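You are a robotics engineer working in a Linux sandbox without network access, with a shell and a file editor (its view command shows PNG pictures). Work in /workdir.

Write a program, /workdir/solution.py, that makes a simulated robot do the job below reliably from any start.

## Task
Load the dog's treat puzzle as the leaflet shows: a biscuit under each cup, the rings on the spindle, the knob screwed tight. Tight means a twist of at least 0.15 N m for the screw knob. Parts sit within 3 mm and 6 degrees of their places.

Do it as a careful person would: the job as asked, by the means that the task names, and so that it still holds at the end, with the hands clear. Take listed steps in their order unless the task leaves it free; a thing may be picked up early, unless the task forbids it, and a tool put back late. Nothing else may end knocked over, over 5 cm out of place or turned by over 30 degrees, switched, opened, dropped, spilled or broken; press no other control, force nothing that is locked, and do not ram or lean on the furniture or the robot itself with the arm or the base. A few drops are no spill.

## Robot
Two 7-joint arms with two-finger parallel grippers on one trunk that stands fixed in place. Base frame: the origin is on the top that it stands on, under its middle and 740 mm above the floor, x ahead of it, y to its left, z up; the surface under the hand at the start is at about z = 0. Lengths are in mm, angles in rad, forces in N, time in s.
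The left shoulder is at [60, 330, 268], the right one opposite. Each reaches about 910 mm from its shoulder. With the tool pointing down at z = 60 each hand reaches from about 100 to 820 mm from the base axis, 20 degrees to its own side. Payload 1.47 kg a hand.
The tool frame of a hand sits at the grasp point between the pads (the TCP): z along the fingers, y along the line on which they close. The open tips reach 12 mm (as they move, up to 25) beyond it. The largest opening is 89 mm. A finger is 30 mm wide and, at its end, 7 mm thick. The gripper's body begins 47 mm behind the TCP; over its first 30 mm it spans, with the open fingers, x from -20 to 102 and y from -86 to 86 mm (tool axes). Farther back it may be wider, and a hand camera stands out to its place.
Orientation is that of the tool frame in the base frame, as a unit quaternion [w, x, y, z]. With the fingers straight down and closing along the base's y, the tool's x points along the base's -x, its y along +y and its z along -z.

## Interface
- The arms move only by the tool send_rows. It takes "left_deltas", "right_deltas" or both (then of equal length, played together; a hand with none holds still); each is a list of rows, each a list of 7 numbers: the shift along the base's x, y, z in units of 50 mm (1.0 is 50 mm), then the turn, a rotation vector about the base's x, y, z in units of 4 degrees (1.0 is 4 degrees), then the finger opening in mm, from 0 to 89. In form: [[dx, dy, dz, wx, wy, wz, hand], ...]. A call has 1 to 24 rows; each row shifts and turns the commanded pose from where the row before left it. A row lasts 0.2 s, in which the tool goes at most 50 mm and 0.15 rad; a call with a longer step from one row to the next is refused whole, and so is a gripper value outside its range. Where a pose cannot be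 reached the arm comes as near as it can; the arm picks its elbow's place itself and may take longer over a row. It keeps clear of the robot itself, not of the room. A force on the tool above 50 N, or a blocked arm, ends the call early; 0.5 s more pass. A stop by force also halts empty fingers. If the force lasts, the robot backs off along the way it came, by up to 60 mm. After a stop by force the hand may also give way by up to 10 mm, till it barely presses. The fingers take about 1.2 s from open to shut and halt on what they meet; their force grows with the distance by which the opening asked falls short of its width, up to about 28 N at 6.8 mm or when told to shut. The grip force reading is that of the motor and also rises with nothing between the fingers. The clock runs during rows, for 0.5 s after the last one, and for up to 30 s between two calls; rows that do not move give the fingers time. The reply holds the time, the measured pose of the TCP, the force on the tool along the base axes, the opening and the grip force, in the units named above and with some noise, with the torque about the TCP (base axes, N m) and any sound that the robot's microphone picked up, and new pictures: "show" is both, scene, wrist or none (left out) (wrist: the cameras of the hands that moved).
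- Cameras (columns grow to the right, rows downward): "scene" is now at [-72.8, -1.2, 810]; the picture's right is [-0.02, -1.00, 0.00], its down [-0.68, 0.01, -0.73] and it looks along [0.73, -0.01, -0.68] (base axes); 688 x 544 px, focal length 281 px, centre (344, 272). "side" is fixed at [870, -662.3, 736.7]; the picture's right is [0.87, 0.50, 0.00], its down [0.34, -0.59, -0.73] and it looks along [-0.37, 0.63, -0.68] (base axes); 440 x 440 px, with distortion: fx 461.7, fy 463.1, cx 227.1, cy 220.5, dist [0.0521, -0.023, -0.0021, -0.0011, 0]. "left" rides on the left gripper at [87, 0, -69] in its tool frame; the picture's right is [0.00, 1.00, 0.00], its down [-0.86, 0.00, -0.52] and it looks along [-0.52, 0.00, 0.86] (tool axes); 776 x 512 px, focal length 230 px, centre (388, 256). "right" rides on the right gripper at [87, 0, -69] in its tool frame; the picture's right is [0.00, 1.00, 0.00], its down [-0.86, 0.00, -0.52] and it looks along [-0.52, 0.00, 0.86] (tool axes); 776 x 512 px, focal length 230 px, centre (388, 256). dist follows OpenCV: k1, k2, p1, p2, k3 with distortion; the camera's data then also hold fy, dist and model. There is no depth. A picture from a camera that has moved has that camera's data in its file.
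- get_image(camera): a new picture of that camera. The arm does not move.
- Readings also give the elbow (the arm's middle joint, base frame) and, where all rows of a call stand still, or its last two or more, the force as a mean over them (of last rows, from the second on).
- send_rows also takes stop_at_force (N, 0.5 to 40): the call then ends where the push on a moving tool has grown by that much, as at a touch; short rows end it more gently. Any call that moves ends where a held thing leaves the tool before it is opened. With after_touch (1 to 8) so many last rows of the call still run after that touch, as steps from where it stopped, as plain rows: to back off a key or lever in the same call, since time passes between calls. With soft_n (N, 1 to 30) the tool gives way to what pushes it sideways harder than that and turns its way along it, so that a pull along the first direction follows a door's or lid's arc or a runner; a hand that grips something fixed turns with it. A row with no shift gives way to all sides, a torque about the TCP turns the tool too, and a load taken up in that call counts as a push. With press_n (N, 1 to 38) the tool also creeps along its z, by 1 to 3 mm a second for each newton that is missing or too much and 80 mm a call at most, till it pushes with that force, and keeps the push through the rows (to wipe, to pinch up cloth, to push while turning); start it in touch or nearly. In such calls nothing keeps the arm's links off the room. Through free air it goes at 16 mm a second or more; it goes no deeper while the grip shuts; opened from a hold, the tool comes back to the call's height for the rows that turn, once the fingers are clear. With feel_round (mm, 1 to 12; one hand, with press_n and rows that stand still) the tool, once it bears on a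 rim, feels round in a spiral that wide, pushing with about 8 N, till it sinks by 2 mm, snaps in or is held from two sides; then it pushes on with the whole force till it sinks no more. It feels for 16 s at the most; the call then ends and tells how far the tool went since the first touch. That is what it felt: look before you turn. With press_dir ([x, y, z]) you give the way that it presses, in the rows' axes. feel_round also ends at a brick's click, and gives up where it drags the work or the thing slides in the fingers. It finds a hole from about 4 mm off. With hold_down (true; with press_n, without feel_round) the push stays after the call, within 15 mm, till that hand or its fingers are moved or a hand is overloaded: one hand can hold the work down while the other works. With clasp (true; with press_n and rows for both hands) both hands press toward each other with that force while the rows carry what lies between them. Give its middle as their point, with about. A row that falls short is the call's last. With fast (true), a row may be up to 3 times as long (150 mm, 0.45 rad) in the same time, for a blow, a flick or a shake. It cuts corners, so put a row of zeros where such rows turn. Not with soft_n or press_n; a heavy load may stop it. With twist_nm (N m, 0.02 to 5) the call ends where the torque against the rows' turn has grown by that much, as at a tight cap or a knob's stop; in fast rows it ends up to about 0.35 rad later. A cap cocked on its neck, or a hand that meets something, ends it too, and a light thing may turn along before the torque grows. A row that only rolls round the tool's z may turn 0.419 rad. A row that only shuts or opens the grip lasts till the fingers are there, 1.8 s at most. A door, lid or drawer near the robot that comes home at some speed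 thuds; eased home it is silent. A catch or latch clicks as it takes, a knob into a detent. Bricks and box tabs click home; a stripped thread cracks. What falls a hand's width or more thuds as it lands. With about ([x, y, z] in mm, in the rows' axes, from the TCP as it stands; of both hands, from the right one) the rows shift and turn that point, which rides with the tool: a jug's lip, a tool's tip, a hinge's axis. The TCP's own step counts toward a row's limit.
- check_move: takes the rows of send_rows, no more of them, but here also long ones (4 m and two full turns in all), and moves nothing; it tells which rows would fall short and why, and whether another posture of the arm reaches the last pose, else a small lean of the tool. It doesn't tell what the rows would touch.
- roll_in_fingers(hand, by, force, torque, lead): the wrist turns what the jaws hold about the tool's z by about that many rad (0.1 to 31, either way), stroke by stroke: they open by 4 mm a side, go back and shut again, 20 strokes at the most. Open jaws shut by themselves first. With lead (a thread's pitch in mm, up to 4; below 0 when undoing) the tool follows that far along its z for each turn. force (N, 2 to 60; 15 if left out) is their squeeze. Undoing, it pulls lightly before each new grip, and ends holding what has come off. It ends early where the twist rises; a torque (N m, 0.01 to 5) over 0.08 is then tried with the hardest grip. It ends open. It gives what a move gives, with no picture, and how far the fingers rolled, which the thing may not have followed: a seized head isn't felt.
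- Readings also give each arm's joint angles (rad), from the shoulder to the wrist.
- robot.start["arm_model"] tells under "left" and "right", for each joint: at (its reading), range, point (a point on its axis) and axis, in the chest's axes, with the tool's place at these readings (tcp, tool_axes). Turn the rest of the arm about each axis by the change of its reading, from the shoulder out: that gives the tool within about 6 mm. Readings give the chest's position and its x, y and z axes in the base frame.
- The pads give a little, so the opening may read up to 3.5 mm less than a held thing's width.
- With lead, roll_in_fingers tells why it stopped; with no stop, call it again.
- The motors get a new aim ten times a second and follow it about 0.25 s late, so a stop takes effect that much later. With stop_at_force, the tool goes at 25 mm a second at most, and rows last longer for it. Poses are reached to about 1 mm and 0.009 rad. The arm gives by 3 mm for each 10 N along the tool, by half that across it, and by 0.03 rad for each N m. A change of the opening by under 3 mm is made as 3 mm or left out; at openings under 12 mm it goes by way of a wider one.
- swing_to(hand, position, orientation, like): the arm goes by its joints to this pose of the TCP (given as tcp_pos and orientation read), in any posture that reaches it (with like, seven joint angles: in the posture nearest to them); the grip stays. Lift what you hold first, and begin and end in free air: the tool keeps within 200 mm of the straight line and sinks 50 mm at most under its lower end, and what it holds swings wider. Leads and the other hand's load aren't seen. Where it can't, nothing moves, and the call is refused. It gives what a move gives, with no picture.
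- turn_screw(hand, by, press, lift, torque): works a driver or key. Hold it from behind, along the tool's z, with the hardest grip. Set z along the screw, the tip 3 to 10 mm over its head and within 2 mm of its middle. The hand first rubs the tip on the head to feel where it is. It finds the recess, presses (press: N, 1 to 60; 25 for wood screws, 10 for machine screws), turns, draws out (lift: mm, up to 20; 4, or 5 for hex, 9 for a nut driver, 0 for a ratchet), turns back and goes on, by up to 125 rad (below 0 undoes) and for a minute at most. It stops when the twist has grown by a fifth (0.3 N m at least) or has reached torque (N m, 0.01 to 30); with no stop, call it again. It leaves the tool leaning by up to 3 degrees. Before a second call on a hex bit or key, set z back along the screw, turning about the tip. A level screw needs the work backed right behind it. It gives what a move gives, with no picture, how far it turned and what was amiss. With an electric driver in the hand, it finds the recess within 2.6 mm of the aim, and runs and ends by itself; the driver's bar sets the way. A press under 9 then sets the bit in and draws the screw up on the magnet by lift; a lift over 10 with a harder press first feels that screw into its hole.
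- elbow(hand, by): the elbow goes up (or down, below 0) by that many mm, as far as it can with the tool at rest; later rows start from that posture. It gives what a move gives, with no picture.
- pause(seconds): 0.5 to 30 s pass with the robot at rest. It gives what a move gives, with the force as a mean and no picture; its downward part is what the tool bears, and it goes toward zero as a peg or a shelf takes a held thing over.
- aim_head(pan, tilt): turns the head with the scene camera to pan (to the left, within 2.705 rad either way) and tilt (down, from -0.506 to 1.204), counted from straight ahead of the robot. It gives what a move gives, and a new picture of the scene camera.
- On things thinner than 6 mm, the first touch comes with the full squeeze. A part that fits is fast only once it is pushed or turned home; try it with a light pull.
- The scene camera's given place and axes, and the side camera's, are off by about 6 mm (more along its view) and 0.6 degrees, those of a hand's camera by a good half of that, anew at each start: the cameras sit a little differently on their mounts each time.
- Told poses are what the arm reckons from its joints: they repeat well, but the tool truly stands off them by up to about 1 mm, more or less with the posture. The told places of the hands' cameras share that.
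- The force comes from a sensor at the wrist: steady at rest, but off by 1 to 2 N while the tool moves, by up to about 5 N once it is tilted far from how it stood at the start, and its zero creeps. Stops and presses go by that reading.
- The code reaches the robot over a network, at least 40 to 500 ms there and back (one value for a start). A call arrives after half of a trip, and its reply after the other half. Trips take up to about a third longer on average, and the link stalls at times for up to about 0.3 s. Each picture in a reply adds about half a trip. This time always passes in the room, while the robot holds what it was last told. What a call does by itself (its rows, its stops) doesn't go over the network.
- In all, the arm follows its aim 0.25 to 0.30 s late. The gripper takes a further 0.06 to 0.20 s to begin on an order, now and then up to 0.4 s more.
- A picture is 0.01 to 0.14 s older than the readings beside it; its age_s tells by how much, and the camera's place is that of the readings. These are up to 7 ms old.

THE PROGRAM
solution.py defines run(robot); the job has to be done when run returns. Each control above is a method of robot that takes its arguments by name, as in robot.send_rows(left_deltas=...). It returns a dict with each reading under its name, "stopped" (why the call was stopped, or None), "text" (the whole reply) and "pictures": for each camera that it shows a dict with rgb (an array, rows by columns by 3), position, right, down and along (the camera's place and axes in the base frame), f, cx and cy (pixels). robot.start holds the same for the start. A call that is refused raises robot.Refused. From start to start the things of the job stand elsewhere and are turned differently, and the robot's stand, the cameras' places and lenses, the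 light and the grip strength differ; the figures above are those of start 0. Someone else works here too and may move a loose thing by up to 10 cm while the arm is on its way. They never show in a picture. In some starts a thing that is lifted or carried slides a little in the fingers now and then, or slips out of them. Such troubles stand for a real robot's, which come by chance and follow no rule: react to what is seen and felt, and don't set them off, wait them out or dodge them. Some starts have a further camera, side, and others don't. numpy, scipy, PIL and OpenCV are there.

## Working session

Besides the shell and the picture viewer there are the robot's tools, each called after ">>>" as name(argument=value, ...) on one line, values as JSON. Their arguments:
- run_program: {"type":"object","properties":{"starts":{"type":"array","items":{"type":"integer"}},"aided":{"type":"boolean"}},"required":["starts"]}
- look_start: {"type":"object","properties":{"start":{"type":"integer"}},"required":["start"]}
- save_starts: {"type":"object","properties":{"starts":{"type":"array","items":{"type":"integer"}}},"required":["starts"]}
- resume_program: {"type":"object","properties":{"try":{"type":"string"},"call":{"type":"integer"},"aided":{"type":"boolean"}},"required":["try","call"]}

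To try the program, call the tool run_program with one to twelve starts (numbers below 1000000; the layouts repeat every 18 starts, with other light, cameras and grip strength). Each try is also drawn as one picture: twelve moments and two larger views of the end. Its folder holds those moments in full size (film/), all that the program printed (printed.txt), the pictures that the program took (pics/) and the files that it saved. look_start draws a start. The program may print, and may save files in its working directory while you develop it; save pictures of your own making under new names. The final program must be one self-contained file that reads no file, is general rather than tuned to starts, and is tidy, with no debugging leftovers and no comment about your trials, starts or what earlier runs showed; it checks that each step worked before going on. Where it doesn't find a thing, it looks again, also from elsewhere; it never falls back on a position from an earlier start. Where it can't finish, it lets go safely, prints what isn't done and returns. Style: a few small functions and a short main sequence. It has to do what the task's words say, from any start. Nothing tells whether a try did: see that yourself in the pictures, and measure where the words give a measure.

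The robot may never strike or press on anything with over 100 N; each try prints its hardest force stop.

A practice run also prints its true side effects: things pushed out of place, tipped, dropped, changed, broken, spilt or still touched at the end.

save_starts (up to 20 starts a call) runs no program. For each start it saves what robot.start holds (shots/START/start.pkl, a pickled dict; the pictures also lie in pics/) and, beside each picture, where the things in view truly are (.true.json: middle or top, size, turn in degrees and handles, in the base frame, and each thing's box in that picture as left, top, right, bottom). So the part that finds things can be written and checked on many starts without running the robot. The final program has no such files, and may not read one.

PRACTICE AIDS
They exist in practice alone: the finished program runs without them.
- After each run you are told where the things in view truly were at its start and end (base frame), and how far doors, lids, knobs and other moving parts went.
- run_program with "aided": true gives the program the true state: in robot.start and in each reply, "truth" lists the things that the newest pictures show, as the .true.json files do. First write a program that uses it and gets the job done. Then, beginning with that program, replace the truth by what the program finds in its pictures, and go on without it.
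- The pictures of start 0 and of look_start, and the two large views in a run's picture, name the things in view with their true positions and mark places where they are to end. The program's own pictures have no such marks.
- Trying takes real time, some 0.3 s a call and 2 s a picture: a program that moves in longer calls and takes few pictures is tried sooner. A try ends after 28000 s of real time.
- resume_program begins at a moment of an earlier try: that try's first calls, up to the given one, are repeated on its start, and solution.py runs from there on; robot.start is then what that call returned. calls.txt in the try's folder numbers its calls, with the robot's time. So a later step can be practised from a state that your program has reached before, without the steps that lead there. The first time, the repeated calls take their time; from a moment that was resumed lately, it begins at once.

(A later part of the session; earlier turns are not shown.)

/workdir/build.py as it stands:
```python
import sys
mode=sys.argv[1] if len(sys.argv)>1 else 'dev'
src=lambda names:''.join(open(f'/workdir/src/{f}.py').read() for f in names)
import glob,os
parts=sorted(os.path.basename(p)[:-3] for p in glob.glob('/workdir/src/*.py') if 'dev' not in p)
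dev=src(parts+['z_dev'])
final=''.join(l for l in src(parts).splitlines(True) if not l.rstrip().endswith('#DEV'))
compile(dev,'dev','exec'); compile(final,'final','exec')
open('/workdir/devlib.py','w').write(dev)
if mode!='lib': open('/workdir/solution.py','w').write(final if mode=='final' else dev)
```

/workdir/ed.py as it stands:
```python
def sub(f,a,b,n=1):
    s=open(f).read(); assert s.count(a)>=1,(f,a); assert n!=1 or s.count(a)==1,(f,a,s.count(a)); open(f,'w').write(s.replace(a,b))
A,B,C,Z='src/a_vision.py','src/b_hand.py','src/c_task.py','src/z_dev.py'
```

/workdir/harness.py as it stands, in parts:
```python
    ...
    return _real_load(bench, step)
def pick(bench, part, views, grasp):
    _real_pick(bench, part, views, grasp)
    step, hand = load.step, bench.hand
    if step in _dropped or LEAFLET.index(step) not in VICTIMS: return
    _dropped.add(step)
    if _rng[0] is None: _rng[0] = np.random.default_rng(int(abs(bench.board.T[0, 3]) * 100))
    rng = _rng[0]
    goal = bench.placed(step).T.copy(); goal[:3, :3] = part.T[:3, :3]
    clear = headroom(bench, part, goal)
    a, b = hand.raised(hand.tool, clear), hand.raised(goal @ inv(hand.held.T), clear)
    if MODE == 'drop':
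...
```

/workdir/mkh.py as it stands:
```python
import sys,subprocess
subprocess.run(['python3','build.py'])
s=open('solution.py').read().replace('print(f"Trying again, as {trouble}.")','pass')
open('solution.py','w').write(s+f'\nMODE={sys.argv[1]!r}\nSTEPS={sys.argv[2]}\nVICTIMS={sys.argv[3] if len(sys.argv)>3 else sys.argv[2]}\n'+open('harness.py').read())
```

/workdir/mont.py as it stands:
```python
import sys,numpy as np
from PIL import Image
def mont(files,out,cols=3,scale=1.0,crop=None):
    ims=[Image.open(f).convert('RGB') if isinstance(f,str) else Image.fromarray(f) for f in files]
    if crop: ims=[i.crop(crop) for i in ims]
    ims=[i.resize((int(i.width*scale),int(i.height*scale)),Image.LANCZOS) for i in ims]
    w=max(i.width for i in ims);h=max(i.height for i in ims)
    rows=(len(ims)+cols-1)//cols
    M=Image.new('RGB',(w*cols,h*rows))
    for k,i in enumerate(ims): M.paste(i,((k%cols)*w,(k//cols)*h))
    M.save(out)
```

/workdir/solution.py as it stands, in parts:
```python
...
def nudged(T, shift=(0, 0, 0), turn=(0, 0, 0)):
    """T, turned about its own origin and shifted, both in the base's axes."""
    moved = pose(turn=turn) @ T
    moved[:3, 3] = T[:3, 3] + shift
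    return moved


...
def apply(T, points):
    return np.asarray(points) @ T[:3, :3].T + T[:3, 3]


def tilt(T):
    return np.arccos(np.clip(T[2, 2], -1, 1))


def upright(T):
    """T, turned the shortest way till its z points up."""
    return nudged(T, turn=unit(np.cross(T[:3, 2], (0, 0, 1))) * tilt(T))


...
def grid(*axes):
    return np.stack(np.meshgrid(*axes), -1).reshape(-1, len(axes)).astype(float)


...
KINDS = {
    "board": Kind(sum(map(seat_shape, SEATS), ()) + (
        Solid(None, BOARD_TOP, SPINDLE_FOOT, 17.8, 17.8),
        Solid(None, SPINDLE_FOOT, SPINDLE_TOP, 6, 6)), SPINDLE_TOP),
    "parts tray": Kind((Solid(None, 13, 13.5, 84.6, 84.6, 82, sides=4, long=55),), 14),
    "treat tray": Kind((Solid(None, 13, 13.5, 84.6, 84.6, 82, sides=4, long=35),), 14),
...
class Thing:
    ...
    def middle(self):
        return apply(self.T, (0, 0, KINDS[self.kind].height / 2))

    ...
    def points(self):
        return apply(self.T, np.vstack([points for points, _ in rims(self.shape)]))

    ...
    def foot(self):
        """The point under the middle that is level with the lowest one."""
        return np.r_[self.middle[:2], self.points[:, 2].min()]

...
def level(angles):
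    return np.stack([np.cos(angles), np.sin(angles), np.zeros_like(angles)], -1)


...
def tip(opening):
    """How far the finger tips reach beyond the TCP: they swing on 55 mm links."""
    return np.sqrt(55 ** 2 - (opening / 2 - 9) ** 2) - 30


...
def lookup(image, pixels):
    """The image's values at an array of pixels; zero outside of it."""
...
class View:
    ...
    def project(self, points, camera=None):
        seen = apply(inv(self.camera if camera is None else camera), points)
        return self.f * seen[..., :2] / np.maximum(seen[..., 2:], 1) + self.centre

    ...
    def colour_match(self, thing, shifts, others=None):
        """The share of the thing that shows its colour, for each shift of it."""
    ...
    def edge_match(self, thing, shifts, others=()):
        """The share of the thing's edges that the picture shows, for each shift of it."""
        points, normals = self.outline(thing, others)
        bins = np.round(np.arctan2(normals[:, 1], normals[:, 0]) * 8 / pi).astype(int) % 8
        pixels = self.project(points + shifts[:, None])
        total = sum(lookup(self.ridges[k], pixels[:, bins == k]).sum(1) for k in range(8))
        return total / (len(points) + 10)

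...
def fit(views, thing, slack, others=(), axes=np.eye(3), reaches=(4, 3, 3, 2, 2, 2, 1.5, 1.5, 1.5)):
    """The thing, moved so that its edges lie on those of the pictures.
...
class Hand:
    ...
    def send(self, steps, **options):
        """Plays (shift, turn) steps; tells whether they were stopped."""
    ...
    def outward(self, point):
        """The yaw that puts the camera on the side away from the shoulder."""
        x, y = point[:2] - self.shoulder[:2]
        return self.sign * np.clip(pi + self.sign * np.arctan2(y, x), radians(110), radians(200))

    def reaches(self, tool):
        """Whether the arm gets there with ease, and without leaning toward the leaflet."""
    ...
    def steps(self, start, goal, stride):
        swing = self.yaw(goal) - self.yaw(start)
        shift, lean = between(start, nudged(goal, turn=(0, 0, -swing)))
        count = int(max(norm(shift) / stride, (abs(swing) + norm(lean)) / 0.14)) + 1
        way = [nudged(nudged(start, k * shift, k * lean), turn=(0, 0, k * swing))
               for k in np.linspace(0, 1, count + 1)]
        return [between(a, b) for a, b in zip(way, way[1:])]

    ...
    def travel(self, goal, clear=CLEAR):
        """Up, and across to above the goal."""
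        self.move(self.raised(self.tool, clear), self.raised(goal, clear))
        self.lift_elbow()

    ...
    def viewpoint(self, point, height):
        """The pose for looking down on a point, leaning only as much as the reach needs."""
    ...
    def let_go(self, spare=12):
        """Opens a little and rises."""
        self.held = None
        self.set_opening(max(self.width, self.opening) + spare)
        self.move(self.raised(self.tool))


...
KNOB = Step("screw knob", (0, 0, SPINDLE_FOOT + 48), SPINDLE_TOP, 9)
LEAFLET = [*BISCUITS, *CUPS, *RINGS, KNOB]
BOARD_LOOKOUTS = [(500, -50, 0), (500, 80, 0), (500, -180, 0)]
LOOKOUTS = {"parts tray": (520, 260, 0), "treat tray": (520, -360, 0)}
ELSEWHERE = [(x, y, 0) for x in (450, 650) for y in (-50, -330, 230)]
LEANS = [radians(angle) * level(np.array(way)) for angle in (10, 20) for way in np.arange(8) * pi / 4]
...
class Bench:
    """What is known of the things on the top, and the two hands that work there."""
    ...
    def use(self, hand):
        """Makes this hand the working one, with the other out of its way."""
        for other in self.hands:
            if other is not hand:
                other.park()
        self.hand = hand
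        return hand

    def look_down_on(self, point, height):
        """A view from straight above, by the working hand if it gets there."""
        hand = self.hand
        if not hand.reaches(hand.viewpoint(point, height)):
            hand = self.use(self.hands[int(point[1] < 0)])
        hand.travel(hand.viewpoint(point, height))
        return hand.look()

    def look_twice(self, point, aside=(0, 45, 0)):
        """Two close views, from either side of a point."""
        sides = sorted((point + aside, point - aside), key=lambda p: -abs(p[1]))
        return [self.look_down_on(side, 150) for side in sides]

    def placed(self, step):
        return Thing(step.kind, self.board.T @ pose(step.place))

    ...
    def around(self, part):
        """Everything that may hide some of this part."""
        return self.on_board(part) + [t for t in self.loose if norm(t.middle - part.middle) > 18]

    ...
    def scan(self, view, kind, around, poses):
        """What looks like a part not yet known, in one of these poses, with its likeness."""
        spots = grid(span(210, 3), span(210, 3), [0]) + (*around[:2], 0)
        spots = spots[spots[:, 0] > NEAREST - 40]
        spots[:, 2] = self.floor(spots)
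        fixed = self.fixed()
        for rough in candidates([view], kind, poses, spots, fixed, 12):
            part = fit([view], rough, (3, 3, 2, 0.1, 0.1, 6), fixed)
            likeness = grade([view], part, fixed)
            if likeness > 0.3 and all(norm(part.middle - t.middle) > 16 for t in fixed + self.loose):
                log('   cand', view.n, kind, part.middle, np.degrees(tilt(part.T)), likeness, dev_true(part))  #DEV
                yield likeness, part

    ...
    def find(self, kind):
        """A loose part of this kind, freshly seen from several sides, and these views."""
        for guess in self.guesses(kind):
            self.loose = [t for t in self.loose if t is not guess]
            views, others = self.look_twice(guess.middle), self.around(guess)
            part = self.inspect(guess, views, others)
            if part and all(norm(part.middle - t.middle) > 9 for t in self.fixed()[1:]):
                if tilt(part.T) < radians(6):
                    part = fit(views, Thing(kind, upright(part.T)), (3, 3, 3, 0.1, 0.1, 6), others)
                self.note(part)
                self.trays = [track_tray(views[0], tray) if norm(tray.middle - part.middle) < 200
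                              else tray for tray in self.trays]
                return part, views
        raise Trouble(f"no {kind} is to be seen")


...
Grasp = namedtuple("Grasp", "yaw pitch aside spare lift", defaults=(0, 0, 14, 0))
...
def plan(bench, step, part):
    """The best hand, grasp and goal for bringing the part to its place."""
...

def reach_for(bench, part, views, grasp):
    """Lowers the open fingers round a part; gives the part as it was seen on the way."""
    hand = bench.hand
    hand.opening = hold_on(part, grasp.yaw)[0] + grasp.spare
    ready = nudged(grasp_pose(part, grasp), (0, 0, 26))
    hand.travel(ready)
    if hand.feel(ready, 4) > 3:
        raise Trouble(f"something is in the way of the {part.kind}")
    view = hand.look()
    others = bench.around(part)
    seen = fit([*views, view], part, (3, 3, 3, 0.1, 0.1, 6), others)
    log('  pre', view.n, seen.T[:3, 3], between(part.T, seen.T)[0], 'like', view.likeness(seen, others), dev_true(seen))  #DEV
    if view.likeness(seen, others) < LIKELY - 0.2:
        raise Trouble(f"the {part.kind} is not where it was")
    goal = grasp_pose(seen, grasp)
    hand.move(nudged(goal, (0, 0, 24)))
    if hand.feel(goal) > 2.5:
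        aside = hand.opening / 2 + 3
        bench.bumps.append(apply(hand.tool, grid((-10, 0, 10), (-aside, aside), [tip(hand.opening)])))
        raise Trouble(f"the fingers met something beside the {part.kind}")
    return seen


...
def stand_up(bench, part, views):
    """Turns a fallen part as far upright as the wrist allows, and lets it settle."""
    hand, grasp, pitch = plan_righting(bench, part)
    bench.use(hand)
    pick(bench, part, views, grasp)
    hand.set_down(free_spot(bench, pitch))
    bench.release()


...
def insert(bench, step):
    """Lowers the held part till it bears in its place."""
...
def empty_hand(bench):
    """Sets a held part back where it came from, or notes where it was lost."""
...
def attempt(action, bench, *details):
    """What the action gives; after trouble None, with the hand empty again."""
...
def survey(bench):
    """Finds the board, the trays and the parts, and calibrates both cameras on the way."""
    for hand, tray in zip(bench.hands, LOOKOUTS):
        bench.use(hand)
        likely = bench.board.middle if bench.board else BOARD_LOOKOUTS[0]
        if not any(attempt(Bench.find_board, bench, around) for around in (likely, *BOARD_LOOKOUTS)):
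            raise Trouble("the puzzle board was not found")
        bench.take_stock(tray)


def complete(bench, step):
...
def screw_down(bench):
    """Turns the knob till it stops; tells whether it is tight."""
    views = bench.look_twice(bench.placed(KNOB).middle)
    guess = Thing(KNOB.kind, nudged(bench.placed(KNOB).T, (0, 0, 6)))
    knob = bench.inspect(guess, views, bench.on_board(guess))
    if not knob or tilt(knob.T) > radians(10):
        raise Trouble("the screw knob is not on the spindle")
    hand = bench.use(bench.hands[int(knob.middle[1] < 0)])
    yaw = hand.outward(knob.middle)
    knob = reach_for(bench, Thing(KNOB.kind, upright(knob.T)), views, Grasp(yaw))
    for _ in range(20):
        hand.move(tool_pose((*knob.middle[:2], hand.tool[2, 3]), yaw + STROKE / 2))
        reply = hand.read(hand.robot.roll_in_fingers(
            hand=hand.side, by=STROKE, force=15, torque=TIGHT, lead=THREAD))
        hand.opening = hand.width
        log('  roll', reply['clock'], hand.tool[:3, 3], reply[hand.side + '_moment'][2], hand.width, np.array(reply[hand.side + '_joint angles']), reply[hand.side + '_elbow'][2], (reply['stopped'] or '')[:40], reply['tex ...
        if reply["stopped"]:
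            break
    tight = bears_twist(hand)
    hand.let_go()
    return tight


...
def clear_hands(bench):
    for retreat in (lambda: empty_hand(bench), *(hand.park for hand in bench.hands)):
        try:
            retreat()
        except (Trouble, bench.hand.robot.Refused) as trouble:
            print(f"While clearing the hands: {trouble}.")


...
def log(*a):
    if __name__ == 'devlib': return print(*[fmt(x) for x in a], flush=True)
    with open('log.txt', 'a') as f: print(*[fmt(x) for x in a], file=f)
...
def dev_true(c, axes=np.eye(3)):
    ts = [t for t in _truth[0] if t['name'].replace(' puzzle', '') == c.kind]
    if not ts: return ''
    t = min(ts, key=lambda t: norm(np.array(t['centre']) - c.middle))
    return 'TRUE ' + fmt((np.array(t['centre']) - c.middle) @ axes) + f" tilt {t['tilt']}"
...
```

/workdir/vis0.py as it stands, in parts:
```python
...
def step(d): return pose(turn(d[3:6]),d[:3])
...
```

```bash
cd /workdir && awk '/STEP chew/{f=1} f' runs/025_start29/log.txt | grep -v "roll\|tray\|squeeze" | cut -c1-190 | head -110
```

```text
STEP chew ring (0 0 38.50) 0 t 580.40 j1 (0.38 0.44)
   locate (v83 v84) chew ring [572.78 221.70 9.02] moved [-0.36 2.41 -0.00] tilt 1.03 like 0.84 TRUE [1.22 -0.70 0.98] tilt 0
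  plan 0.13 left [175.00 0.00] (0.00 14.00 0.00) gap 15.66 end 
  pre v85 [572.76 221.65 2.89] [0.02 0.00 -0.19] like 0.21 TRUE [1.24 -0.65 1.11] tilt 0
TROUBLE the chew ring is not where it was [573.16 223.16 53.10]
   TRUTH chew ring (592.00 130.00 10.00) 15.00 0
   TRUTH chew ring (574.00 221.00 10.00) 91.00 0
   board v86 [486.35 -107.35 0.33] [-0.03 0.06 -0.09] like 0.74
   locate (v86 v87) chew ring [484.10 -107.40 41.06] moved [-2.29 -0.08 -3.77] tilt 4.96 like 0.00 TRUE [107.90 237.40 -31.06] tilt 0
   locate (v86 v87 v88 v89) chew ring [484.25 -107.04 40.93] moved [-2.14 0.28 -3.90] tilt 7.16 like 0.00 TRUE [107.75 237.04 -30.93] tilt 0
STEP chew ring (0 0 38.50) 1 t 622.10 j1 (0.90 0.01)
   locate (v90 v91) chew ring [573.43 218.99 9.64] moved [0.70 -2.66 0.56] tilt 0.38 like 0.79 TRUE [0.57 2.01 0.36] tilt 0
  plan 0.11 left [175.00 0.00] (0.00 14.00 0.00) gap 17.39 end 
  pre v92 [573.49 219.14 3.50] [0.02 0.12 -0.15] like 0.73 TRUE [0.51 1.86 0.50] tilt 0
  grip 48.80 6.00 [-0.21 -0.00 23.66] (-0.40 -0.40 0.80)
   held v93 [-0.01 -0.21 0.03] [-0.08 -0.38 -0.01] like 0.80 0.80 w 48.80 5.80 TRUE [0.64 -1.79 -0.47] tilt 0
   board v93 [486.29 -107.45 -0.04] [-0.07 0.10 0.01] like 0.83
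   off [0.97 0.56 -11.47] [-0.15 -0.17 0.00]
   held v94 [-0.01 -0.22 0.06] [-0.04 -0.35 -0.00] like 0.82 0.82 w 48.80 6.20 TRUE [0.25 -1.98 -0.77] tilt 1
   board v94 [486.48 -107.27 0.10] [-0.08 0.11 -0.01] like 0.84
   off [0.11 0.01 -0.03] [0.32 0.20 0.00]
   stop stopped in row 2 (left hand): the force on the tool changed by as much as was asked; the c [486.58 -108.26 62.30] (-1.20 0.00 0.60)
  insert gap 0.03 [0.11 0.91 -0.03] (-1.20 0.00 0.60) 49.60 8.80
   board v95 [486.21 -107.29 -0.06] [-0.04 0.12 -0.01] like 0.78
   locate (v95 v96) chew ring [486.73 -108.09 44.70] moved [0.42 -0.83 0.26] tilt 0.40 like 0.85 TRUE [1.27 1.09 0.30] tilt 0
  check [0.42 -0.83 0.26] 0.40
STEP ring biscuit (0 0 50.50) 0 t 680.80 j1 (0.83 0.01)
   locate (v97 v98) ring biscuit [504.85 -371.29 10.18] moved [0.41 -0.13 0.68] tilt 0.62 like 0.84 TRUE [0.15 -0.71 -0.18] tilt 0
  plan 0.07 right [175.00 0.00] (0.00 14.00 0.00) gap 29.64 end 
  pre v99 [504.80 -371.33 4.05] [-0.06 -0.05 -0.15] like 0.79 TRUE [0.20 -0.67 -0.05] tilt 0
  grip 41.20 3.70 [-0.32 -0.00 25.65] (0.40 -0.90 -0.50)
TROUBLE the ring biscuit has slipped out [501.37 -323.36 131.90]
   TRUTH ring biscuit (487.00 -105.00 33.00) 147.00 0
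   TRUTH ring biscuit (505.00 -372.00 10.00) 98.00 0
   board v100 [486.23 -105.31 -0.16] [-0.06 0.04 0.11] like 0.75
   locate (v100 v101) ring biscuit [487.17 -105.34 52.06] moved [0.91 -0.10 -4.28] tilt 0.43 like 0.00 TRUE [-0.17 0.34 -19.06] tilt 0
   locate (v100 v101 v102 v103) ring biscuit [486.61 -105.32 54.78] moved [0.35 -0.07 -1.55] tilt 0.93 like 0.00 TRUE [0.39 0.32 -21.78] tilt 0
STEP ring biscuit (0 0 50.50) 1 t 728.60 j1 (0.37 0.34)
   locate (v104 v105) ring biscuit [500.22 -322.89 8.64] moved [-0.82 0.56 -1.36] tilt 0.24 like 0.00 TRUE [4.78 -49.11 1.36] tilt 0
   locate (v104 v105 v106 v107) ring biscuit [501.42 -323.72 9.73] moved [0.38 -0.27 -0.27] tilt 0.25 like 0.00 TRUE [3.58 -48.28 0.27] tilt 0
   cand v108 ring biscuit [504.11 -371.61 9.33] 0.00 0.85 TRUE [0.89 -0.39 0.67] tilt 0
   cand v108 ring biscuit [507.15 -370.78 16.02] 30.00 0.68 TRUE [-2.15 -1.22 -6.02] tilt 0
   cand v108 ring biscuit [524.70 -375.57 25.19] 90.00 0.32 TRUE [-19.70 3.57 -15.19] tilt 0
   locate (v109 v110) ring biscuit [504.37 -371.36 10.13] moved [0.25 0.25 0.80] tilt 0.26 like 0.83 TRUE [0.63 -0.64 -0.13] tilt 0
  plan 0.07 right [175.00 0.00] (0.00 14.00 0.00) gap 29.17 end 
  pre v111 [504.37 -371.39 3.96] [-0.02 -0.04 -0.20] like 0.78 TRUE [0.63 -0.61 0.04] tilt 0
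  grip 40.80 3.50 [-0.44 0.00 25.58] (0.10 -0.70 -0.10)
   held v112 [-0.01 -0.35 0.21] [-0.05 -0.82 -0.01] like 0.70 0.70 w 40.80 3.00 TRUE [1.10 0.62 -0.33] tilt 0
   board v112 [486.46 -105.27 0.02] [0.01 0.01 -0.03] like 0.77
   off [0.69 -1.14 -9.55] [-0.16 -0.11 -0.00]
   held v113 [-0.02 -0.35 0.20] [-0.06 -0.80 -0.02] like 0.71 0.71 w 40.80 3.50 TRUE [1.88 0.66 -0.25] tilt 0
   board v113 [486.09 -105.45 -0.13] [0.02 0.02 -0.00] like 0.79
   off [0.01 0.07 0.23] [-0.17 -0.10 -0.00]
   stop stopped in row 16 (right hand): the force on the tool changed by as much as was asked; the [486.28 -104.75 76.03] (0.10 -0.70 0.20)
  insert gap 0.07 [0.11 -0.53 -0.07] (0.10 -0.70 0.20) 40.40 3.30
   board v114 [486.43 -105.18 -0.05] [-0.08 0.02 0.04] like 0.75
   locate (v114 v115) ring biscuit [486.91 -103.87 57.33] moved [0.46 1.23 0.88] tilt 0.86 like 0.76 TRUE [1.09 -1.13 -0.33] tilt 0
  check [0.46 1.23 0.88] 0.86
STEP chew ring (0 0 62.50) 0 t 803.00 j1 (0.37 0.34)
   locate (v116 v117) chew ring [590.08 131.12 10.06] moved [-0.30 2.54 0.59] tilt 0.95 like 0.78 TRUE [1.92 -1.12 -0.06] tilt 0
  plan 2.42 left [145.00 0.00] (-10.00 7.00 0.00) gap 7.12 end 
  pre v118 [590.02 131.10 4.08] [-0.00 -0.00 -0.02] like 0.19 TRUE [1.98 -1.10 -0.08] tilt 0
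TROUBLE the chew ring is not where it was [582.40 135.81 53.52]
   TRUTH chew ring (592.00 130.00 10.00) 15.00 0
   TRUTH chew ring (488.00 -107.00 45.00) 55.00 0
   board v119 [486.09 -107.40 0.08] [-0.10 0.12 -0.10] like 0.77
   locate (v119 v120) chew ring [495.69 -118.98 67.24] moved [9.46 -11.70 -1.34] tilt 1.71 like 0.09 TRUE [-7.69 11.98 -22.24] tilt 0
   locate (v119 v120 v121 v122) chew ring [495.49 -118.85 65.81] moved [9.27 -11.56 -2.77] tilt 3.07 like 0.09 TRUE [-7.49 11.85 -20.81] tilt 0
STEP chew ring (0 0 62.50) 1 t 843.80 j1 (0.96 -0.08)
   locate (v123 v124) chew ring [590.57 128.57 9.62] moved [0.54 -2.53 -0.47] tilt 0.56 like 0.75 TRUE [1.43 1.43 0.38] tilt 0
  plan 2.55 left [145.00 0.00] (-10.00 7.00 0.00) gap 6.72 end 
  pre v125 [590.81 128.64 3.59] [0.17 0.05 -0.05] like 0.75 TRUE [1.19 1.36 0.41] tilt 0
  grip 48.40 5.80 [10.02 0.00 24.68] (-0.50 0.00 0.80)
   held v126 [-0.03 -0.30 0.02] [-0.21 0.08 0.01] like 0.82 0.82 w 48.40 5.30 TRUE [0.24 -2.02 -0.25] tilt 1
   board v126 [486.35 -107.35 0.14] [-0.05 0.10 -0.02] like 0.81
   off [0.91 0.04 -10.54] [0.08 -0.19 -0.00]
   held v127 [-0.03 -0.32 0.06] [-0.17 0.13 0.01] like 0.82 0.82 w 48.40 5.30 TRUE [-0.29 -1.58 -0.25] tilt 1
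   board v127 [486.36 -107.22 0.12] [-0.07 0.09 0.01] like 0.81
   off [0.22 0.20 -0.55] [0.08 -0.18 -0.00]
   stop stopped in row 7 (left hand): the force on the tool changed by as much as was asked; the c [479.24 -101.35 87.17] (-0.90 0.30 0.80)
  insert gap -0.15 [-0.28 0.80 0.15] (-0.90 0.30 0.80) 49.20 7.00
   board v128 [486.22 -107.33 0.11] [-0.05 0.11 0.00] like 0.77
   locate (v128 v129) chew ring [487.10 -108.10 68.86] moved [0.75 -0.84 0.25] tilt 0.21 like 0.79 TRUE [0.90 1.10 0.14] tilt 0
  check [0.75 -0.84 0.25] 0.21
STEP screw knob (0 0 74.50) 0 t 897.50 j1 (0.87 -0.08)
   locate (v130 v131) screw knob [571.83 305.10 18.04] moved [0.26 -0.22 0.03] tilt 0.95 like 0.63 TRUE [0.17 1.90 -0.04] tilt 0
  plan 0.09 left [180.00 0.00] (0.00 14.00 0.00) gap 19.07 end 
  pre v132 [571.66 305.06 3.67] [-0.07 0.01 -0.36] like 0.47 TRUE [0.35 1.95 0.33] tilt 0
  grip 36.00 25.50 [-0.45 -0.00 27.25] (-0.50 0.10 0.50)
   held v133 [0.00 -0.20 0.80] [-0.08 0.55 0.01] like 0.50 0.50 w 36.00 25.50 TRUE [-0.60 -1.81 -0.14] tilt 0
   board v133 [486.34 -107.48 0.00] [-0.06 0.06 -0.01] like 0.81
   off [1.47 -0.86 -9.76] [0.22 0.02 -0.00]
   held v134 [0.00 -0.19 0.80] [-0.07 0.48 0.01] like 0.48 0.48 w 36.00 26.10 TRUE [-0.56 -2.22 -0.20] tilt 0
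   board v134 [486.32 -107.62 0.17] [-0.06 0.05 -0.01] like 0.77
   off [-0.21 0.21 -0.54] [0.25 0.04 0.00]
   stop stopped in row 9 (left hand): the force on the tool changed by as much as was asked; the c [486.92 -108.07 116.46] (-0.50 0.30 0.10)
  insert gap 14.54 [-0.21 0.11 -14.54] (-0.50 0.30 0.10) 36.00 25.70
  felt ()
   stop stopped in row 3 (left hand): the force on the tool changed by as much as was asked; the c [481.32 -102.87 111.66] (-2.00 -1.80 1.20)
  insert gap 9.74 [0.10 0.00 -9.74] (-2.00 -1.80 1.20) 36.00 25.80
   board v135 [485.75 -106.66 0.67] [0.04 0.01 0.14] like 0.21
   board v135 [481.16 -102.17 0.15] [0.00 0.13 0.13] like 0.81
   locate (v135 v136) screw knob [481.54 -102.20 99.22] moved [0.19 -0.02 1.57] tilt 0.31 like 0.63 TRUE [0.46 1.20 -0.22] tilt 0
  check [0.19 -0.02 10.57] 0.31
   locate (v137 v138) screw knob [481.45 -102.09 99.19] moved [0.10 0.08 4.54] tilt 0.27 like 0.61 TRUE [0.55 1.09 -0.19] tilt 0
  pre v139 [481.47 -102.04 85.20] [0.02 0.12 0.01] like 0.39 TRUE [0.53 1.04 -0.20] tilt 0
  twist 0.26 (0.30 -1.00 -1.10) -102.66 34.80
   board v140 [480.81 -102.23 0.47] [-0.01 -0.00 0.92] like 0.30
   board v140 [480.10 -102.32 -0.11] [-0.03 0.06 0.02] like 0.78
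   locate (v140 v141) screw knob [480.19 -102.30 88.45] moved [-0.01 -0.02 0.07] tilt 0.12 like 0.67 TRUE [0.81 -0.70 0.55] tilt 0
```

```bash
cd /workdir && cp solution.py sol_025.py && python3 - <<'E'
from ed import *
sub(C,'''    def look_down_on(self, point, height):
        """A view from straight above, by the working hand if it gets there."""
        hand = self.hand
        if not hand.reaches(hand.viewpoint(point, height)):
            hand = self.use(self.hands[int(point[1] < 0)])
''','''    def use_nearest(self, point):
        return self.use(self.hands[int(point[1] < 0)])

    def look_down_on(self, point, height):
        """A view from straight above, by the working hand if it gets there."""
        hand = self.hand
        if not hand.reaches(hand.viewpoint(point, height)):
            hand = self.use_nearest(point)
''')
sub(C,'''            self.loose = [t for t in self.loose if t is not guess]
            views, others''','''            self.loose = [t for t in self.loose if t is not guess]
            self.use_nearest(guess.middle)
            views, others''')
sub(C,'''part = fit(views, Thing(kind, upright(part.T)), (3, 3, 3, 0.1, 0.1, 6), others)''','''part = fit(views, Thing(kind, upright(part.T)), SAME_TILT, others)''')
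sub(C,'''part = fit([view], rough, (3, 3, 2, 0.1, 0.1, 6), fixed)''','''part = fit([view], rough, (3, 3, 2, 0.1, 0.1, 6), fixed)''')
sub(C,'''ELSEWHERE = [''','''SAME_TILT = (3, 3, 3, 0.1, 0.1, 6)     # the slack of a fit that shifts a part, but does not tip it
ELSEWHERE = [''')
sub(C,'''def reach_for(bench, part, views, grasp):
    """Lowers the open fingers round a part; gives the part as it was seen on the way."""
    hand = bench.hand
    hand.opening''','''def reach_for(bench, hand, part, views, grasp):
    """Lowers the open fingers round a part; gives the part as it was seen on the way."""
    others = bench.around(part)
    if hand is not bench.hand:      # each arm is a little off in its own way, so it looks for itself
        bench.use(hand)
        views = bench.look_twice(part.middle)
        part = fit(views, part, SAME_TILT, others)
        log('  relook', hand.side, [v.n for v in views], part.middle, dev_true(part))  #DEV
        bench.use(hand)
    hand.opening''')
sub(C,'''    others = bench.around(part)
    seen = fit([*views, view], part, (3, 3, 3, 0.1, 0.1, 6), others)''','''    seen = fit([*views, view], part, SAME_TILT, others)''')
sub(C,'''def pick(bench, part, views, grasp):
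    hand = bench.hand
    seen = reach_for(bench, part, views, grasp)''','''def pick(bench, hand, part, views, grasp):
    seen = reach_for(bench, hand, part, views, grasp)''')
sub(C,'''    bench.use(hand)
    pick(bench, part, views, grasp)
''','''    pick(bench, hand, part, views, grasp)
''',2)
sub(C,'''    views = bench.look_twice(bench.placed(KNOB).middle)
    guess = Thing(KNOB.kind, nudged(bench.placed(KNOB).T, (0, 0, 6)))
''','''    guess = Thing(KNOB.kind, nudged(bench.placed(KNOB).T, (0, 0, 6)))
    hand = bench.use_nearest(guess.middle)
    views = bench.look_twice(guess.middle)
''')
sub(C,'''    hand = bench.use(bench.hands[int(knob.middle[1] < 0)])
    yaw = hand.outward(knob.middle)
    knob = reach_for(bench, Thing(KNOB.kind, upright(knob.T)), views, Grasp(yaw))''','''    yaw = hand.outward(knob.middle)
    knob = reach_for(bench, hand, Thing(KNOB.kind, upright(knob.T)), views, Grasp(yaw))''')
E
python3 build.py; grep -n "reach_for\|pick(" src/*.py harness.py mkh.py; python3 build.py final; awk 'length>100' solution.py; python3 -m pyflakes solution.py; python3 build.py
```

```text
src/c_task.py:324:def reach_for(bench, hand, part, views, grasp):
src/c_task.py:352:def pick(bench, hand, part, views, grasp):
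src/c_task.py:353:    seen = reach_for(bench, hand, part, views, grasp)
src/c_task.py:414:    pick(bench, hand, part, views, grasp)
src/c_task.py:507:    pick(bench, hand, part, views, grasp)
src/c_task.py:611:    knob = reach_for(bench, hand, Thing(KNOB.kind, upright(knob.T)), views, Grasp(yaw))
harness.py:9:def pick(bench, part, views, grasp):
harness.py:10:    _real_pick(bench, part, views, grasp)
                shares.append(lookup(self.colours[colour], self.project(points + shifts[:, None])).mean(1))
    colours = [np.min([view.colour_match(Thing(kind, T), shifts) for view in views], 0) for T in poses]
        touched = self.send(self.steps(self.tool, goal, stride), stop_at_force=3 if stride < 2 else 4)
LEANS = [radians(angle) * level(np.array(way)) for angle in (10, 20) for way in np.arange(8) * pi / 4]
        return points[norm(points[:, :2] - part.middle[:2], axis=1) > KINDS[part.kind].width / 2 - 3]
        return points[(norm(points - part.middle, axis=1) < 160) & (points[:, 2] > part.foot[2] + 1)]
            if likeness > 0.3 and all(norm(part.middle - t.middle) > 16 for t in fixed + self.loose):
    if hand is not bench.hand:      # each arm is a little off in its own way, so it looks for itself
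        bench.bumps.append(apply(hand.tool, grid((-10, 0, 10), (-aside, aside), [tip(hand.opening)])))
    if norm(shift[:2]) < 2.8 and -3 < shift[2] < 1.2 * step.proud + 2.5 and tilt(part.T) < radians(5):
        if not any(attempt(Bench.find_board, bench, around) for around in (likely, *BOARD_LOOKOUTS)):
python3.13: No module named pyflakes
```

```bash
cd /workdir && cat harness.py mkh.py
```

```text
# ---- practice harness: drops each part once
_rng = [None]
_dropped = set()
_real_load, _real_pick = load, pick
def load(bench, step):
    load.step = step
    return _real_load(bench, step)
def pick(bench, part, views, grasp):
    _real_pick(bench, part, views, grasp)
    step, hand = load.step, bench.hand
    if step in _dropped or LEAFLET.index(step) not in VICTIMS: return
    _dropped.add(step)
    if _rng[0] is None: _rng[0] = np.random.default_rng(int(abs(bench.board.T[0, 3]) * 100))
    rng = _rng[0]
    goal = bench.placed(step).T.copy(); goal[:3, :3] = part.T[:3, :3]
    clear = headroom(bench, part, goal)
    a, b = hand.raised(hand.tool, clear), hand.raised(goal @ inv(hand.held.T), clear)
    if MODE == 'drop':
        hand.move(a)
        steps = hand.steps(a, b, 40); k = int(rng.integers(0, len(steps)))
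        rows = [np.r_[np.divide(s, 50), np.degrees(t) / 4, hand.opening + (12 if i >= k else 0)].tolist() for i, (s, t) in enumerate(steps[:k + 3])]
        hand.opening += 12
        hand.read(hand.robot.send_rows(**{hand.side + '_deltas': rows}))
    else:
        for _ in range(200):
            p = np.array([rng.uniform(450, 600), hand.sign * rng.uniform(30, 420), 0]); p[2] = bench.floor(p[None])[0]
            tool = tool_pose(p, hand.sign * radians(rng.uniform(60, 250)), radians(62))
            tool = nudged(tool, p + (0, 0, 6) - hand.carried(tool).foot)
            obs = bench.obstacles(hand.carried()); obs = obs[obs[:, 2] > p[2] + 1]
            if hand.reaches(tool) and clearance(tool, hand.gripped, 14, obs) > 2 and norm(obs[:, :2] - p[:2], axis=1).min() > 38: break
            tool = tool_pose(p, hand.sign * radians(rng.uniform(60, 250)), radians(62))
            tool = nudged(tool, p + (0, 0, 22) - hand.carried(tool).foot)
            if hand.reaches(tool) and clearance(tool, hand.gripped, 14, obs) > 2 and norm(obs[:, :2] - p[:2], axis=1).min() > 38: break
        hand.travel(tool); hand.feel(tool, 4)
        hand.set_opening(hand.width + 14)
    hand.rest(3)
    log('SABOTAGE', step.kind, hand.carried().middle)
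    raise Trouble('it was dropped for practice')
def run(robot):
    bench = Bench(robot)
    survey(bench)
    for n in STEPS:
        try: complete(bench, LEAFLET[n]); log('DONE', LEAFLET[n].kind)
        except Trouble as t: print('FAILED', LEAFLET[n].kind, t); log('FAILED', t); empty_hand(bench)
    clear_hands(bench)
import sys,subprocess
subprocess.run(['python3','build.py'])
s=open('solution.py').read().replace('print(f"Trying again, as {trouble}.")','pass')
open('solution.py','w').write(s+f'\nMODE={sys.argv[1]!r}\nSTEPS={sys.argv[2]}\nVICTIMS={sys.argv[3] if len(sys.argv)>3 else sys.argv[2]}\n'+open('harness.py').read())
```

```bash
cd /workdir && sed -i 's/def pick(bench, part, views, grasp):/def pick(bench, hand, part, views, grasp):/; s/_real_pick(bench, part, views, grasp)/_real_pick(bench, hand, part, views, grasp)/' harness.py && python3 - <<'E'
from ed import *
sub(A,'''                shares.append(lookup(self.colours[colour], self.project(points + shifts[:, None])).mean(1))
''','''                pixels = self.project(points + shifts[:, None])
                shares.append(lookup(self.colours[colour], pixels).mean(1))
''')
sub(A,'''    colours = [np.min([view.colour_match(Thing(kind, T), shifts) for view in views], 0) for T in poses]
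''','''    colours = [np.min([view.colour_match(Thing(kind, T), shifts) for view in views], 0)
               for T in poses]
''')
sub(B,'''        touched = self.send(self.steps(self.tool, goal, stride), stop_at_force=3 if stride < 2 else 4)
''','''        force = 3 if stride < 2 else 4
        touched = self.send(self.steps(self.tool, goal, stride), stop_at_force=force)
''')
sub(C,'''LEANS = [radians(angle) * level(np.array(way)) for angle in (10, 20) for way in np.arange(8) * pi / 4]
''','''LEANS = [radians(angle) * way for angle in (10, 20) for way in level(np.arange(8) * pi / 4)]
''')
sub(C,'''        return points[norm(points[:, :2] - part.middle[:2], axis=1) > KINDS[part.kind].width / 2 - 3]
''','''        away = norm(points[:, :2] - part.middle[:2], axis=1)
        return points[away > KINDS[part.kind].width / 2 - 3]
''')
sub(C,'''        return points[(norm(points - part.middle, axis=1) < 160) & (points[:, 2] > part.foot[2] + 1)]
''','''        near = norm(points - part.middle, axis=1) < 160
        return points[near & (points[:, 2] > part.foot[2] + 1)]
''')
sub(C,'''            if likeness > 0.3 and all(norm(part.middle - t.middle) > 16 for t in fixed + self.loose):
''','''            new = all(norm(part.middle - t.middle) > 16 for t in fixed + self.loose)
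            if new and likeness > 0.3:
''')
sub(C,'''    if hand is not bench.hand:      # each arm is a little off in its own way, so it looks for itself
''','''    if hand is not bench.hand:      # each arm is off in its own way, so it looks for itself
''')
sub(C,'''        aside = hand.opening / 2 + 3
        bench.bumps.append(apply(hand.tool, grid((-10, 0, 10), (-aside, aside), [tip(hand.opening)])))
''','''        aside = hand.opening / 2 + 3
        tips = grid((-10, 0, 10), (-aside, aside), [tip(hand.opening)])
        bench.bumps.append(apply(hand.tool, tips))
''')
sub(C,'''    if norm(shift[:2]) < 2.8 and -3 < shift[2] < 1.2 * step.proud + 2.5 and tilt(part.T) < radians(5):
''','''    down = -3 < shift[2] < 1.2 * step.proud + 2.5
    if down and norm(shift[:2]) < 2.8 and tilt(part.T) < radians(5):
''')
sub(C,'''        likely = bench.board.middle if bench.board else BOARD_LOOKOUTS[0]
        if not any(attempt(Bench.find_board, bench, around) for around in (likely, *BOARD_LOOKOUTS)):
''','''        lookouts = [bench.board.middle if bench.board else BOARD_LOOKOUTS[0], *BOARD_LOOKOUTS]
        if not any(attempt(Bench.find_board, bench, around) for around in lookouts):
''')
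E
python3 build.py final; awk 'length>100' solution.py; python3 build.py
cat > harness2.py <<'E'

# ---- practice harness: the board is believed elsewhere while the part is carried
_rng = np.random.default_rng(5)
_done = set()
def load(bench, step):
    part, views = bench.find(step.kind)
    if tilt(part.T) > radians(10):
        return stand_up(bench, part, views)
    if step not in _done:
        _done.add(step)
        a = _rng.uniform(-1.2, 1.2); d = _rng.uniform(40, 100)
        true = bench.board
        bench.board = Thing('board', nudged(bench.board.T, (d * np.cos(a) * 0.6, d * np.sin(a), 0), (0, 0, radians(_rng.uniform(-25, 25)))))
        log('SABOTAGE', true.T[:3, 3], bench.board.T[:3, 3])
    hand, grasp, goal = plan(bench, step, part)
    pick(bench, hand, part, views, grasp)
    hand.travel(goal @ inv(hand.held.T))
    insert(bench, step)
    hand.let_go()
def run(robot):
    bench = Bench(robot)
    survey(bench)
    for n in (0, 1, 4, 5, 8, 9):
        try: complete(bench, LEAFLET[n]); log('DONE', LEAFLET[n].kind)
        except Trouble as t: print('FAILED', LEAFLET[n].kind, t); log('FAILED', t); empty_hand(bench)
    clear_hands(bench)
E
cat harness2.py >> solution.py
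```

```text
(no output)
```

>>> run_program(starts=[11,4], aided=true)

```text
start 11: the program ran to its end; ended at 402 s after 172 calls; force stops 0; side effects: none; picture: runs/026_start11/film.png
truly, at the start (base frame, mm): puzzle board middle [488.0, -106.0, 46.0], turned 83.0 degrees; marrow biscuit middle [585.0, -482.0, 14.0], turned 94.0 degrees; red puzzle cup middle [501.0, 127.0, 28.0], turned 91.0 degrees; marrow biscuit middle [582.0, -432.0, 14.0], turned 94.0 degrees; yellow puzzle cup middle [499.0, 192.0, 28.0], turned 111.0 degrees; marrow biscuit middle [578.0, -382.0, 14.0], turned 94.0 degrees; green puzzle cup middle [498.0, 257.0, 28.0], turned 76.0 degrees; marrow biscuit middle [575.0, -332.0, 14.0], turned 94.0 degrees; blue puzzle cup middle [494.0, 321.0, 28.0], turned 116.0 degrees; ring biscuit middle [511.0, -452.0, 10.0], turned 94.0 degrees; chew ring middle [592.0, 130.0, 10.0], turned 15.0 degrees; ring biscuit middle [505.0, -372.0, 10.0], turned 94.0 degrees; chew ring middle [574.0, 221.0, 10.0], turned 91.0 degrees; screw knob middle [572.0, 307.0, 18.0], turned 91.0 degrees; parts tray middle [538.0, 226.0, 7.0], turned 91.0 degrees; treat tray middle [540.0, -410.0, 7.0], turned 94.0 degrees
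truly, at the end (base frame, mm): puzzle board middle [488.0, -106.0, 46.0], turned 83.0 degrees; marrow biscuit middle [585.0, -482.0, 14.0], turned 94.0 degrees; red puzzle cup middle [435.0, -199.0, 45.0], turned 77.0 degrees; marrow biscuit middle [435.0, -198.0, 31.0], turned 163.0 degrees; yellow puzzle cup middle [458.0, -4.0, 45.0], turned 83.0 degrees; marrow biscuit middle [458.0, -3.0, 31.0], turned 171.0 degrees; green puzzle cup middle [498.0, 257.0, 28.0], turned 76.0 degrees; marrow biscuit middle [575.0, -332.0, 14.0], turned 94.0 degrees; blue puzzle cup middle [494.0, 321.0, 28.0], turned 116.0 degrees; ring biscuit middle [488.0, -106.0, 33.0], turned 122.0 degrees; chew ring middle [488.0, -106.0, 45.0], turned 7.0 degrees; ring biscuit middle [505.0, -372.0, 10.0], turned 94.0 degrees; chew ring middle [574.0, 221.0, 10.0], turned 91.0 degrees; screw knob middle [572.0, 307.0, 18.0], turned 91.0 degrees; treat tray middle [540.0, -410.0, 7.0], turned 94.0 degrees; parts tray middle [538.0, 226.0, 7.0], turned 91.0 degrees

start 4: the program ran to its end; ended at 392 s after 181 calls; force stops 0; side effects: none; picture: runs/026_start4/film.png
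truly, at the start (base frame, mm): puzzle board middle [481.0, -56.0, 46.0], turned 96.0 degrees; marrow biscuit middle [550.0, -430.0, 14.0], turned 90.0 degrees; red puzzle cup middle [423.0, 179.0, 28.0], turned 68.0 degrees; marrow biscuit middle [550.0, -380.0, 14.0], turned 90.0 degrees; yellow puzzle cup middle [435.0, 242.0, 28.0], turned 107.0 degrees; marrow biscuit middle [550.0, -330.0, 14.0], turned 90.0 degrees; green puzzle cup middle [438.0, 306.0, 28.0], turned 72.0 degrees; marrow biscuit middle [550.0, -280.0, 14.0], turned 90.0 degrees; blue puzzle cup middle [439.0, 370.0, 28.0], turned 112.0 degrees; ring biscuit middle [478.0, -395.0, 10.0], turned 90.0 degrees; chew ring middle [516.0, 163.0, 10.0], turned 65.0 degrees; ring biscuit middle [478.0, -315.0, 10.0], turned 90.0 degrees; chew ring middle [512.0, 265.0, 10.0], turned 87.0 degrees; screw knob middle [516.0, 350.0, 18.0], turned 87.0 degrees; leaflet middle [208.0, -25.0, 133.0], turned 105.0 degrees; treat tray middle [510.0, -355.0, 7.0], turned 90.0 degrees
truly, at the end (base frame, mm): puzzle board middle [481.0, -56.0, 46.0], turned 96.0 degrees; marrow biscuit middle [550.0, -430.0, 14.0], turned 90.0 degrees; red puzzle cup middle [450.0, -159.0, 45.0], turned 22.0 degrees; marrow biscuit middle [550.0, -380.0, 14.0], turned 90.0 degrees; yellow puzzle cup middle [429.0, 36.0, 45.0], turned 96.0 degrees; marrow biscuit middle [429.0, 37.0, 31.0], turned 130.0 degrees; green puzzle cup middle [438.0, 306.0, 28.0], turned 72.0 degrees; marrow biscuit middle [451.0, -157.0, 31.0], turned 111.0 degrees; blue puzzle cup middle [439.0, 370.0, 28.0], turned 112.0 degrees; ring biscuit middle [478.0, -395.0, 10.0], turned 90.0 degrees; chew ring middle [481.0, -57.0, 45.0], turned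 90.0 degrees; ring biscuit middle [482.0, -56.0, 33.0], turned 121.0 degrees; chew ring middle [512.0, 265.0, 10.0], turned 87.0 degrees; screw knob middle [516.0, 350.0, 18.0], turned 87.0 degrees; treat tray middle [510.0, -355.0, 7.0], turned 90.0 degrees; parts tray middle [476.0, 272.0, 7.0], turned 87.0 degrees
```

```bash
cd /workdir && cat leaf.py; ls shots | tr '\n' ' '; ls shots/0 shots/0/pics; ls view | head -50
```

```text
import json,pickle,numpy as np,cv2
from mont import *
def proj(p,X):
    d=X-p['position']; z=d@p['along']; x=d@p['right']/z; y=d@p['down']/z
    if 'dist' in p:
        k1,k2,p1,p2,k3=p['dist']; r2=x*x+y*y; g=1+k1*r2+k2*r2*r2
        x,y=x*g+2*p1*x*y+p2*(r2+2*x*x),y*g+p1*(r2+2*y*y)+2*p2*x*y
    return np.stack([p['f']*x+p['cx'],p.get('fy',p['f'])*y+p['cy']],-1),z
ims=[]
for s in range(18):
    st=pickle.load(open(f'shots/{s}/start.pkl','rb'))
    lf=None
    for c in ['scene','left','right','side']:
        for x in json.load(open(f'shots/{s}/pics/000_{c}.true.json'))['things']:
            if x['name']=='leaflet': lf=x
    if lf is None: lf={'centre':[200,-50,133],'yaw':90}
    a=np.radians(lf['yaw']); u=np.array([np.cos(a),np.sin(a),0]); n=np.array([np.sin(a),-np.cos(a),0])
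    c=np.array(lf['centre']);c[2]=0
    bot=c+n*96; top=c-n*45+[0,0,265]
    U,V=np.meshgrid(np.linspace(-220,220,440),np.linspace(1,0,300))
    X=bot+U[...,None]*u+V[...,None]*(top-bot)
    p=st['pictures']['side']; uv,z=proj(p,X)
    ims.append(cv2.remap(p['rgb'],uv[...,0].astype('f4'),uv[...,1].astype('f4'),cv2.INTER_CUBIC))
mont(ims,'view/a.png',4)
0 1 10 11 12 13 14 15 16 17 18 19 2 20 21 22 23 24 25 26 27 28 29 3 30 31 32 33 34 35 4 5 6 7 8 9 shots/0:
pics
start.pkl

shots/0/pics:
000_left.json
000_left.png
000_left.true.json
000_right.json
000_right.png
000_right.true.json
000_scene.json
000_scene.png
000_scene.true.json
000_side.json
000_side.png
000_side.true.json
a.png
b.png
c.png
```

```bash
cd /workdir && python3 leaf.py && python3 build.py final
```

```text
(no output)
```

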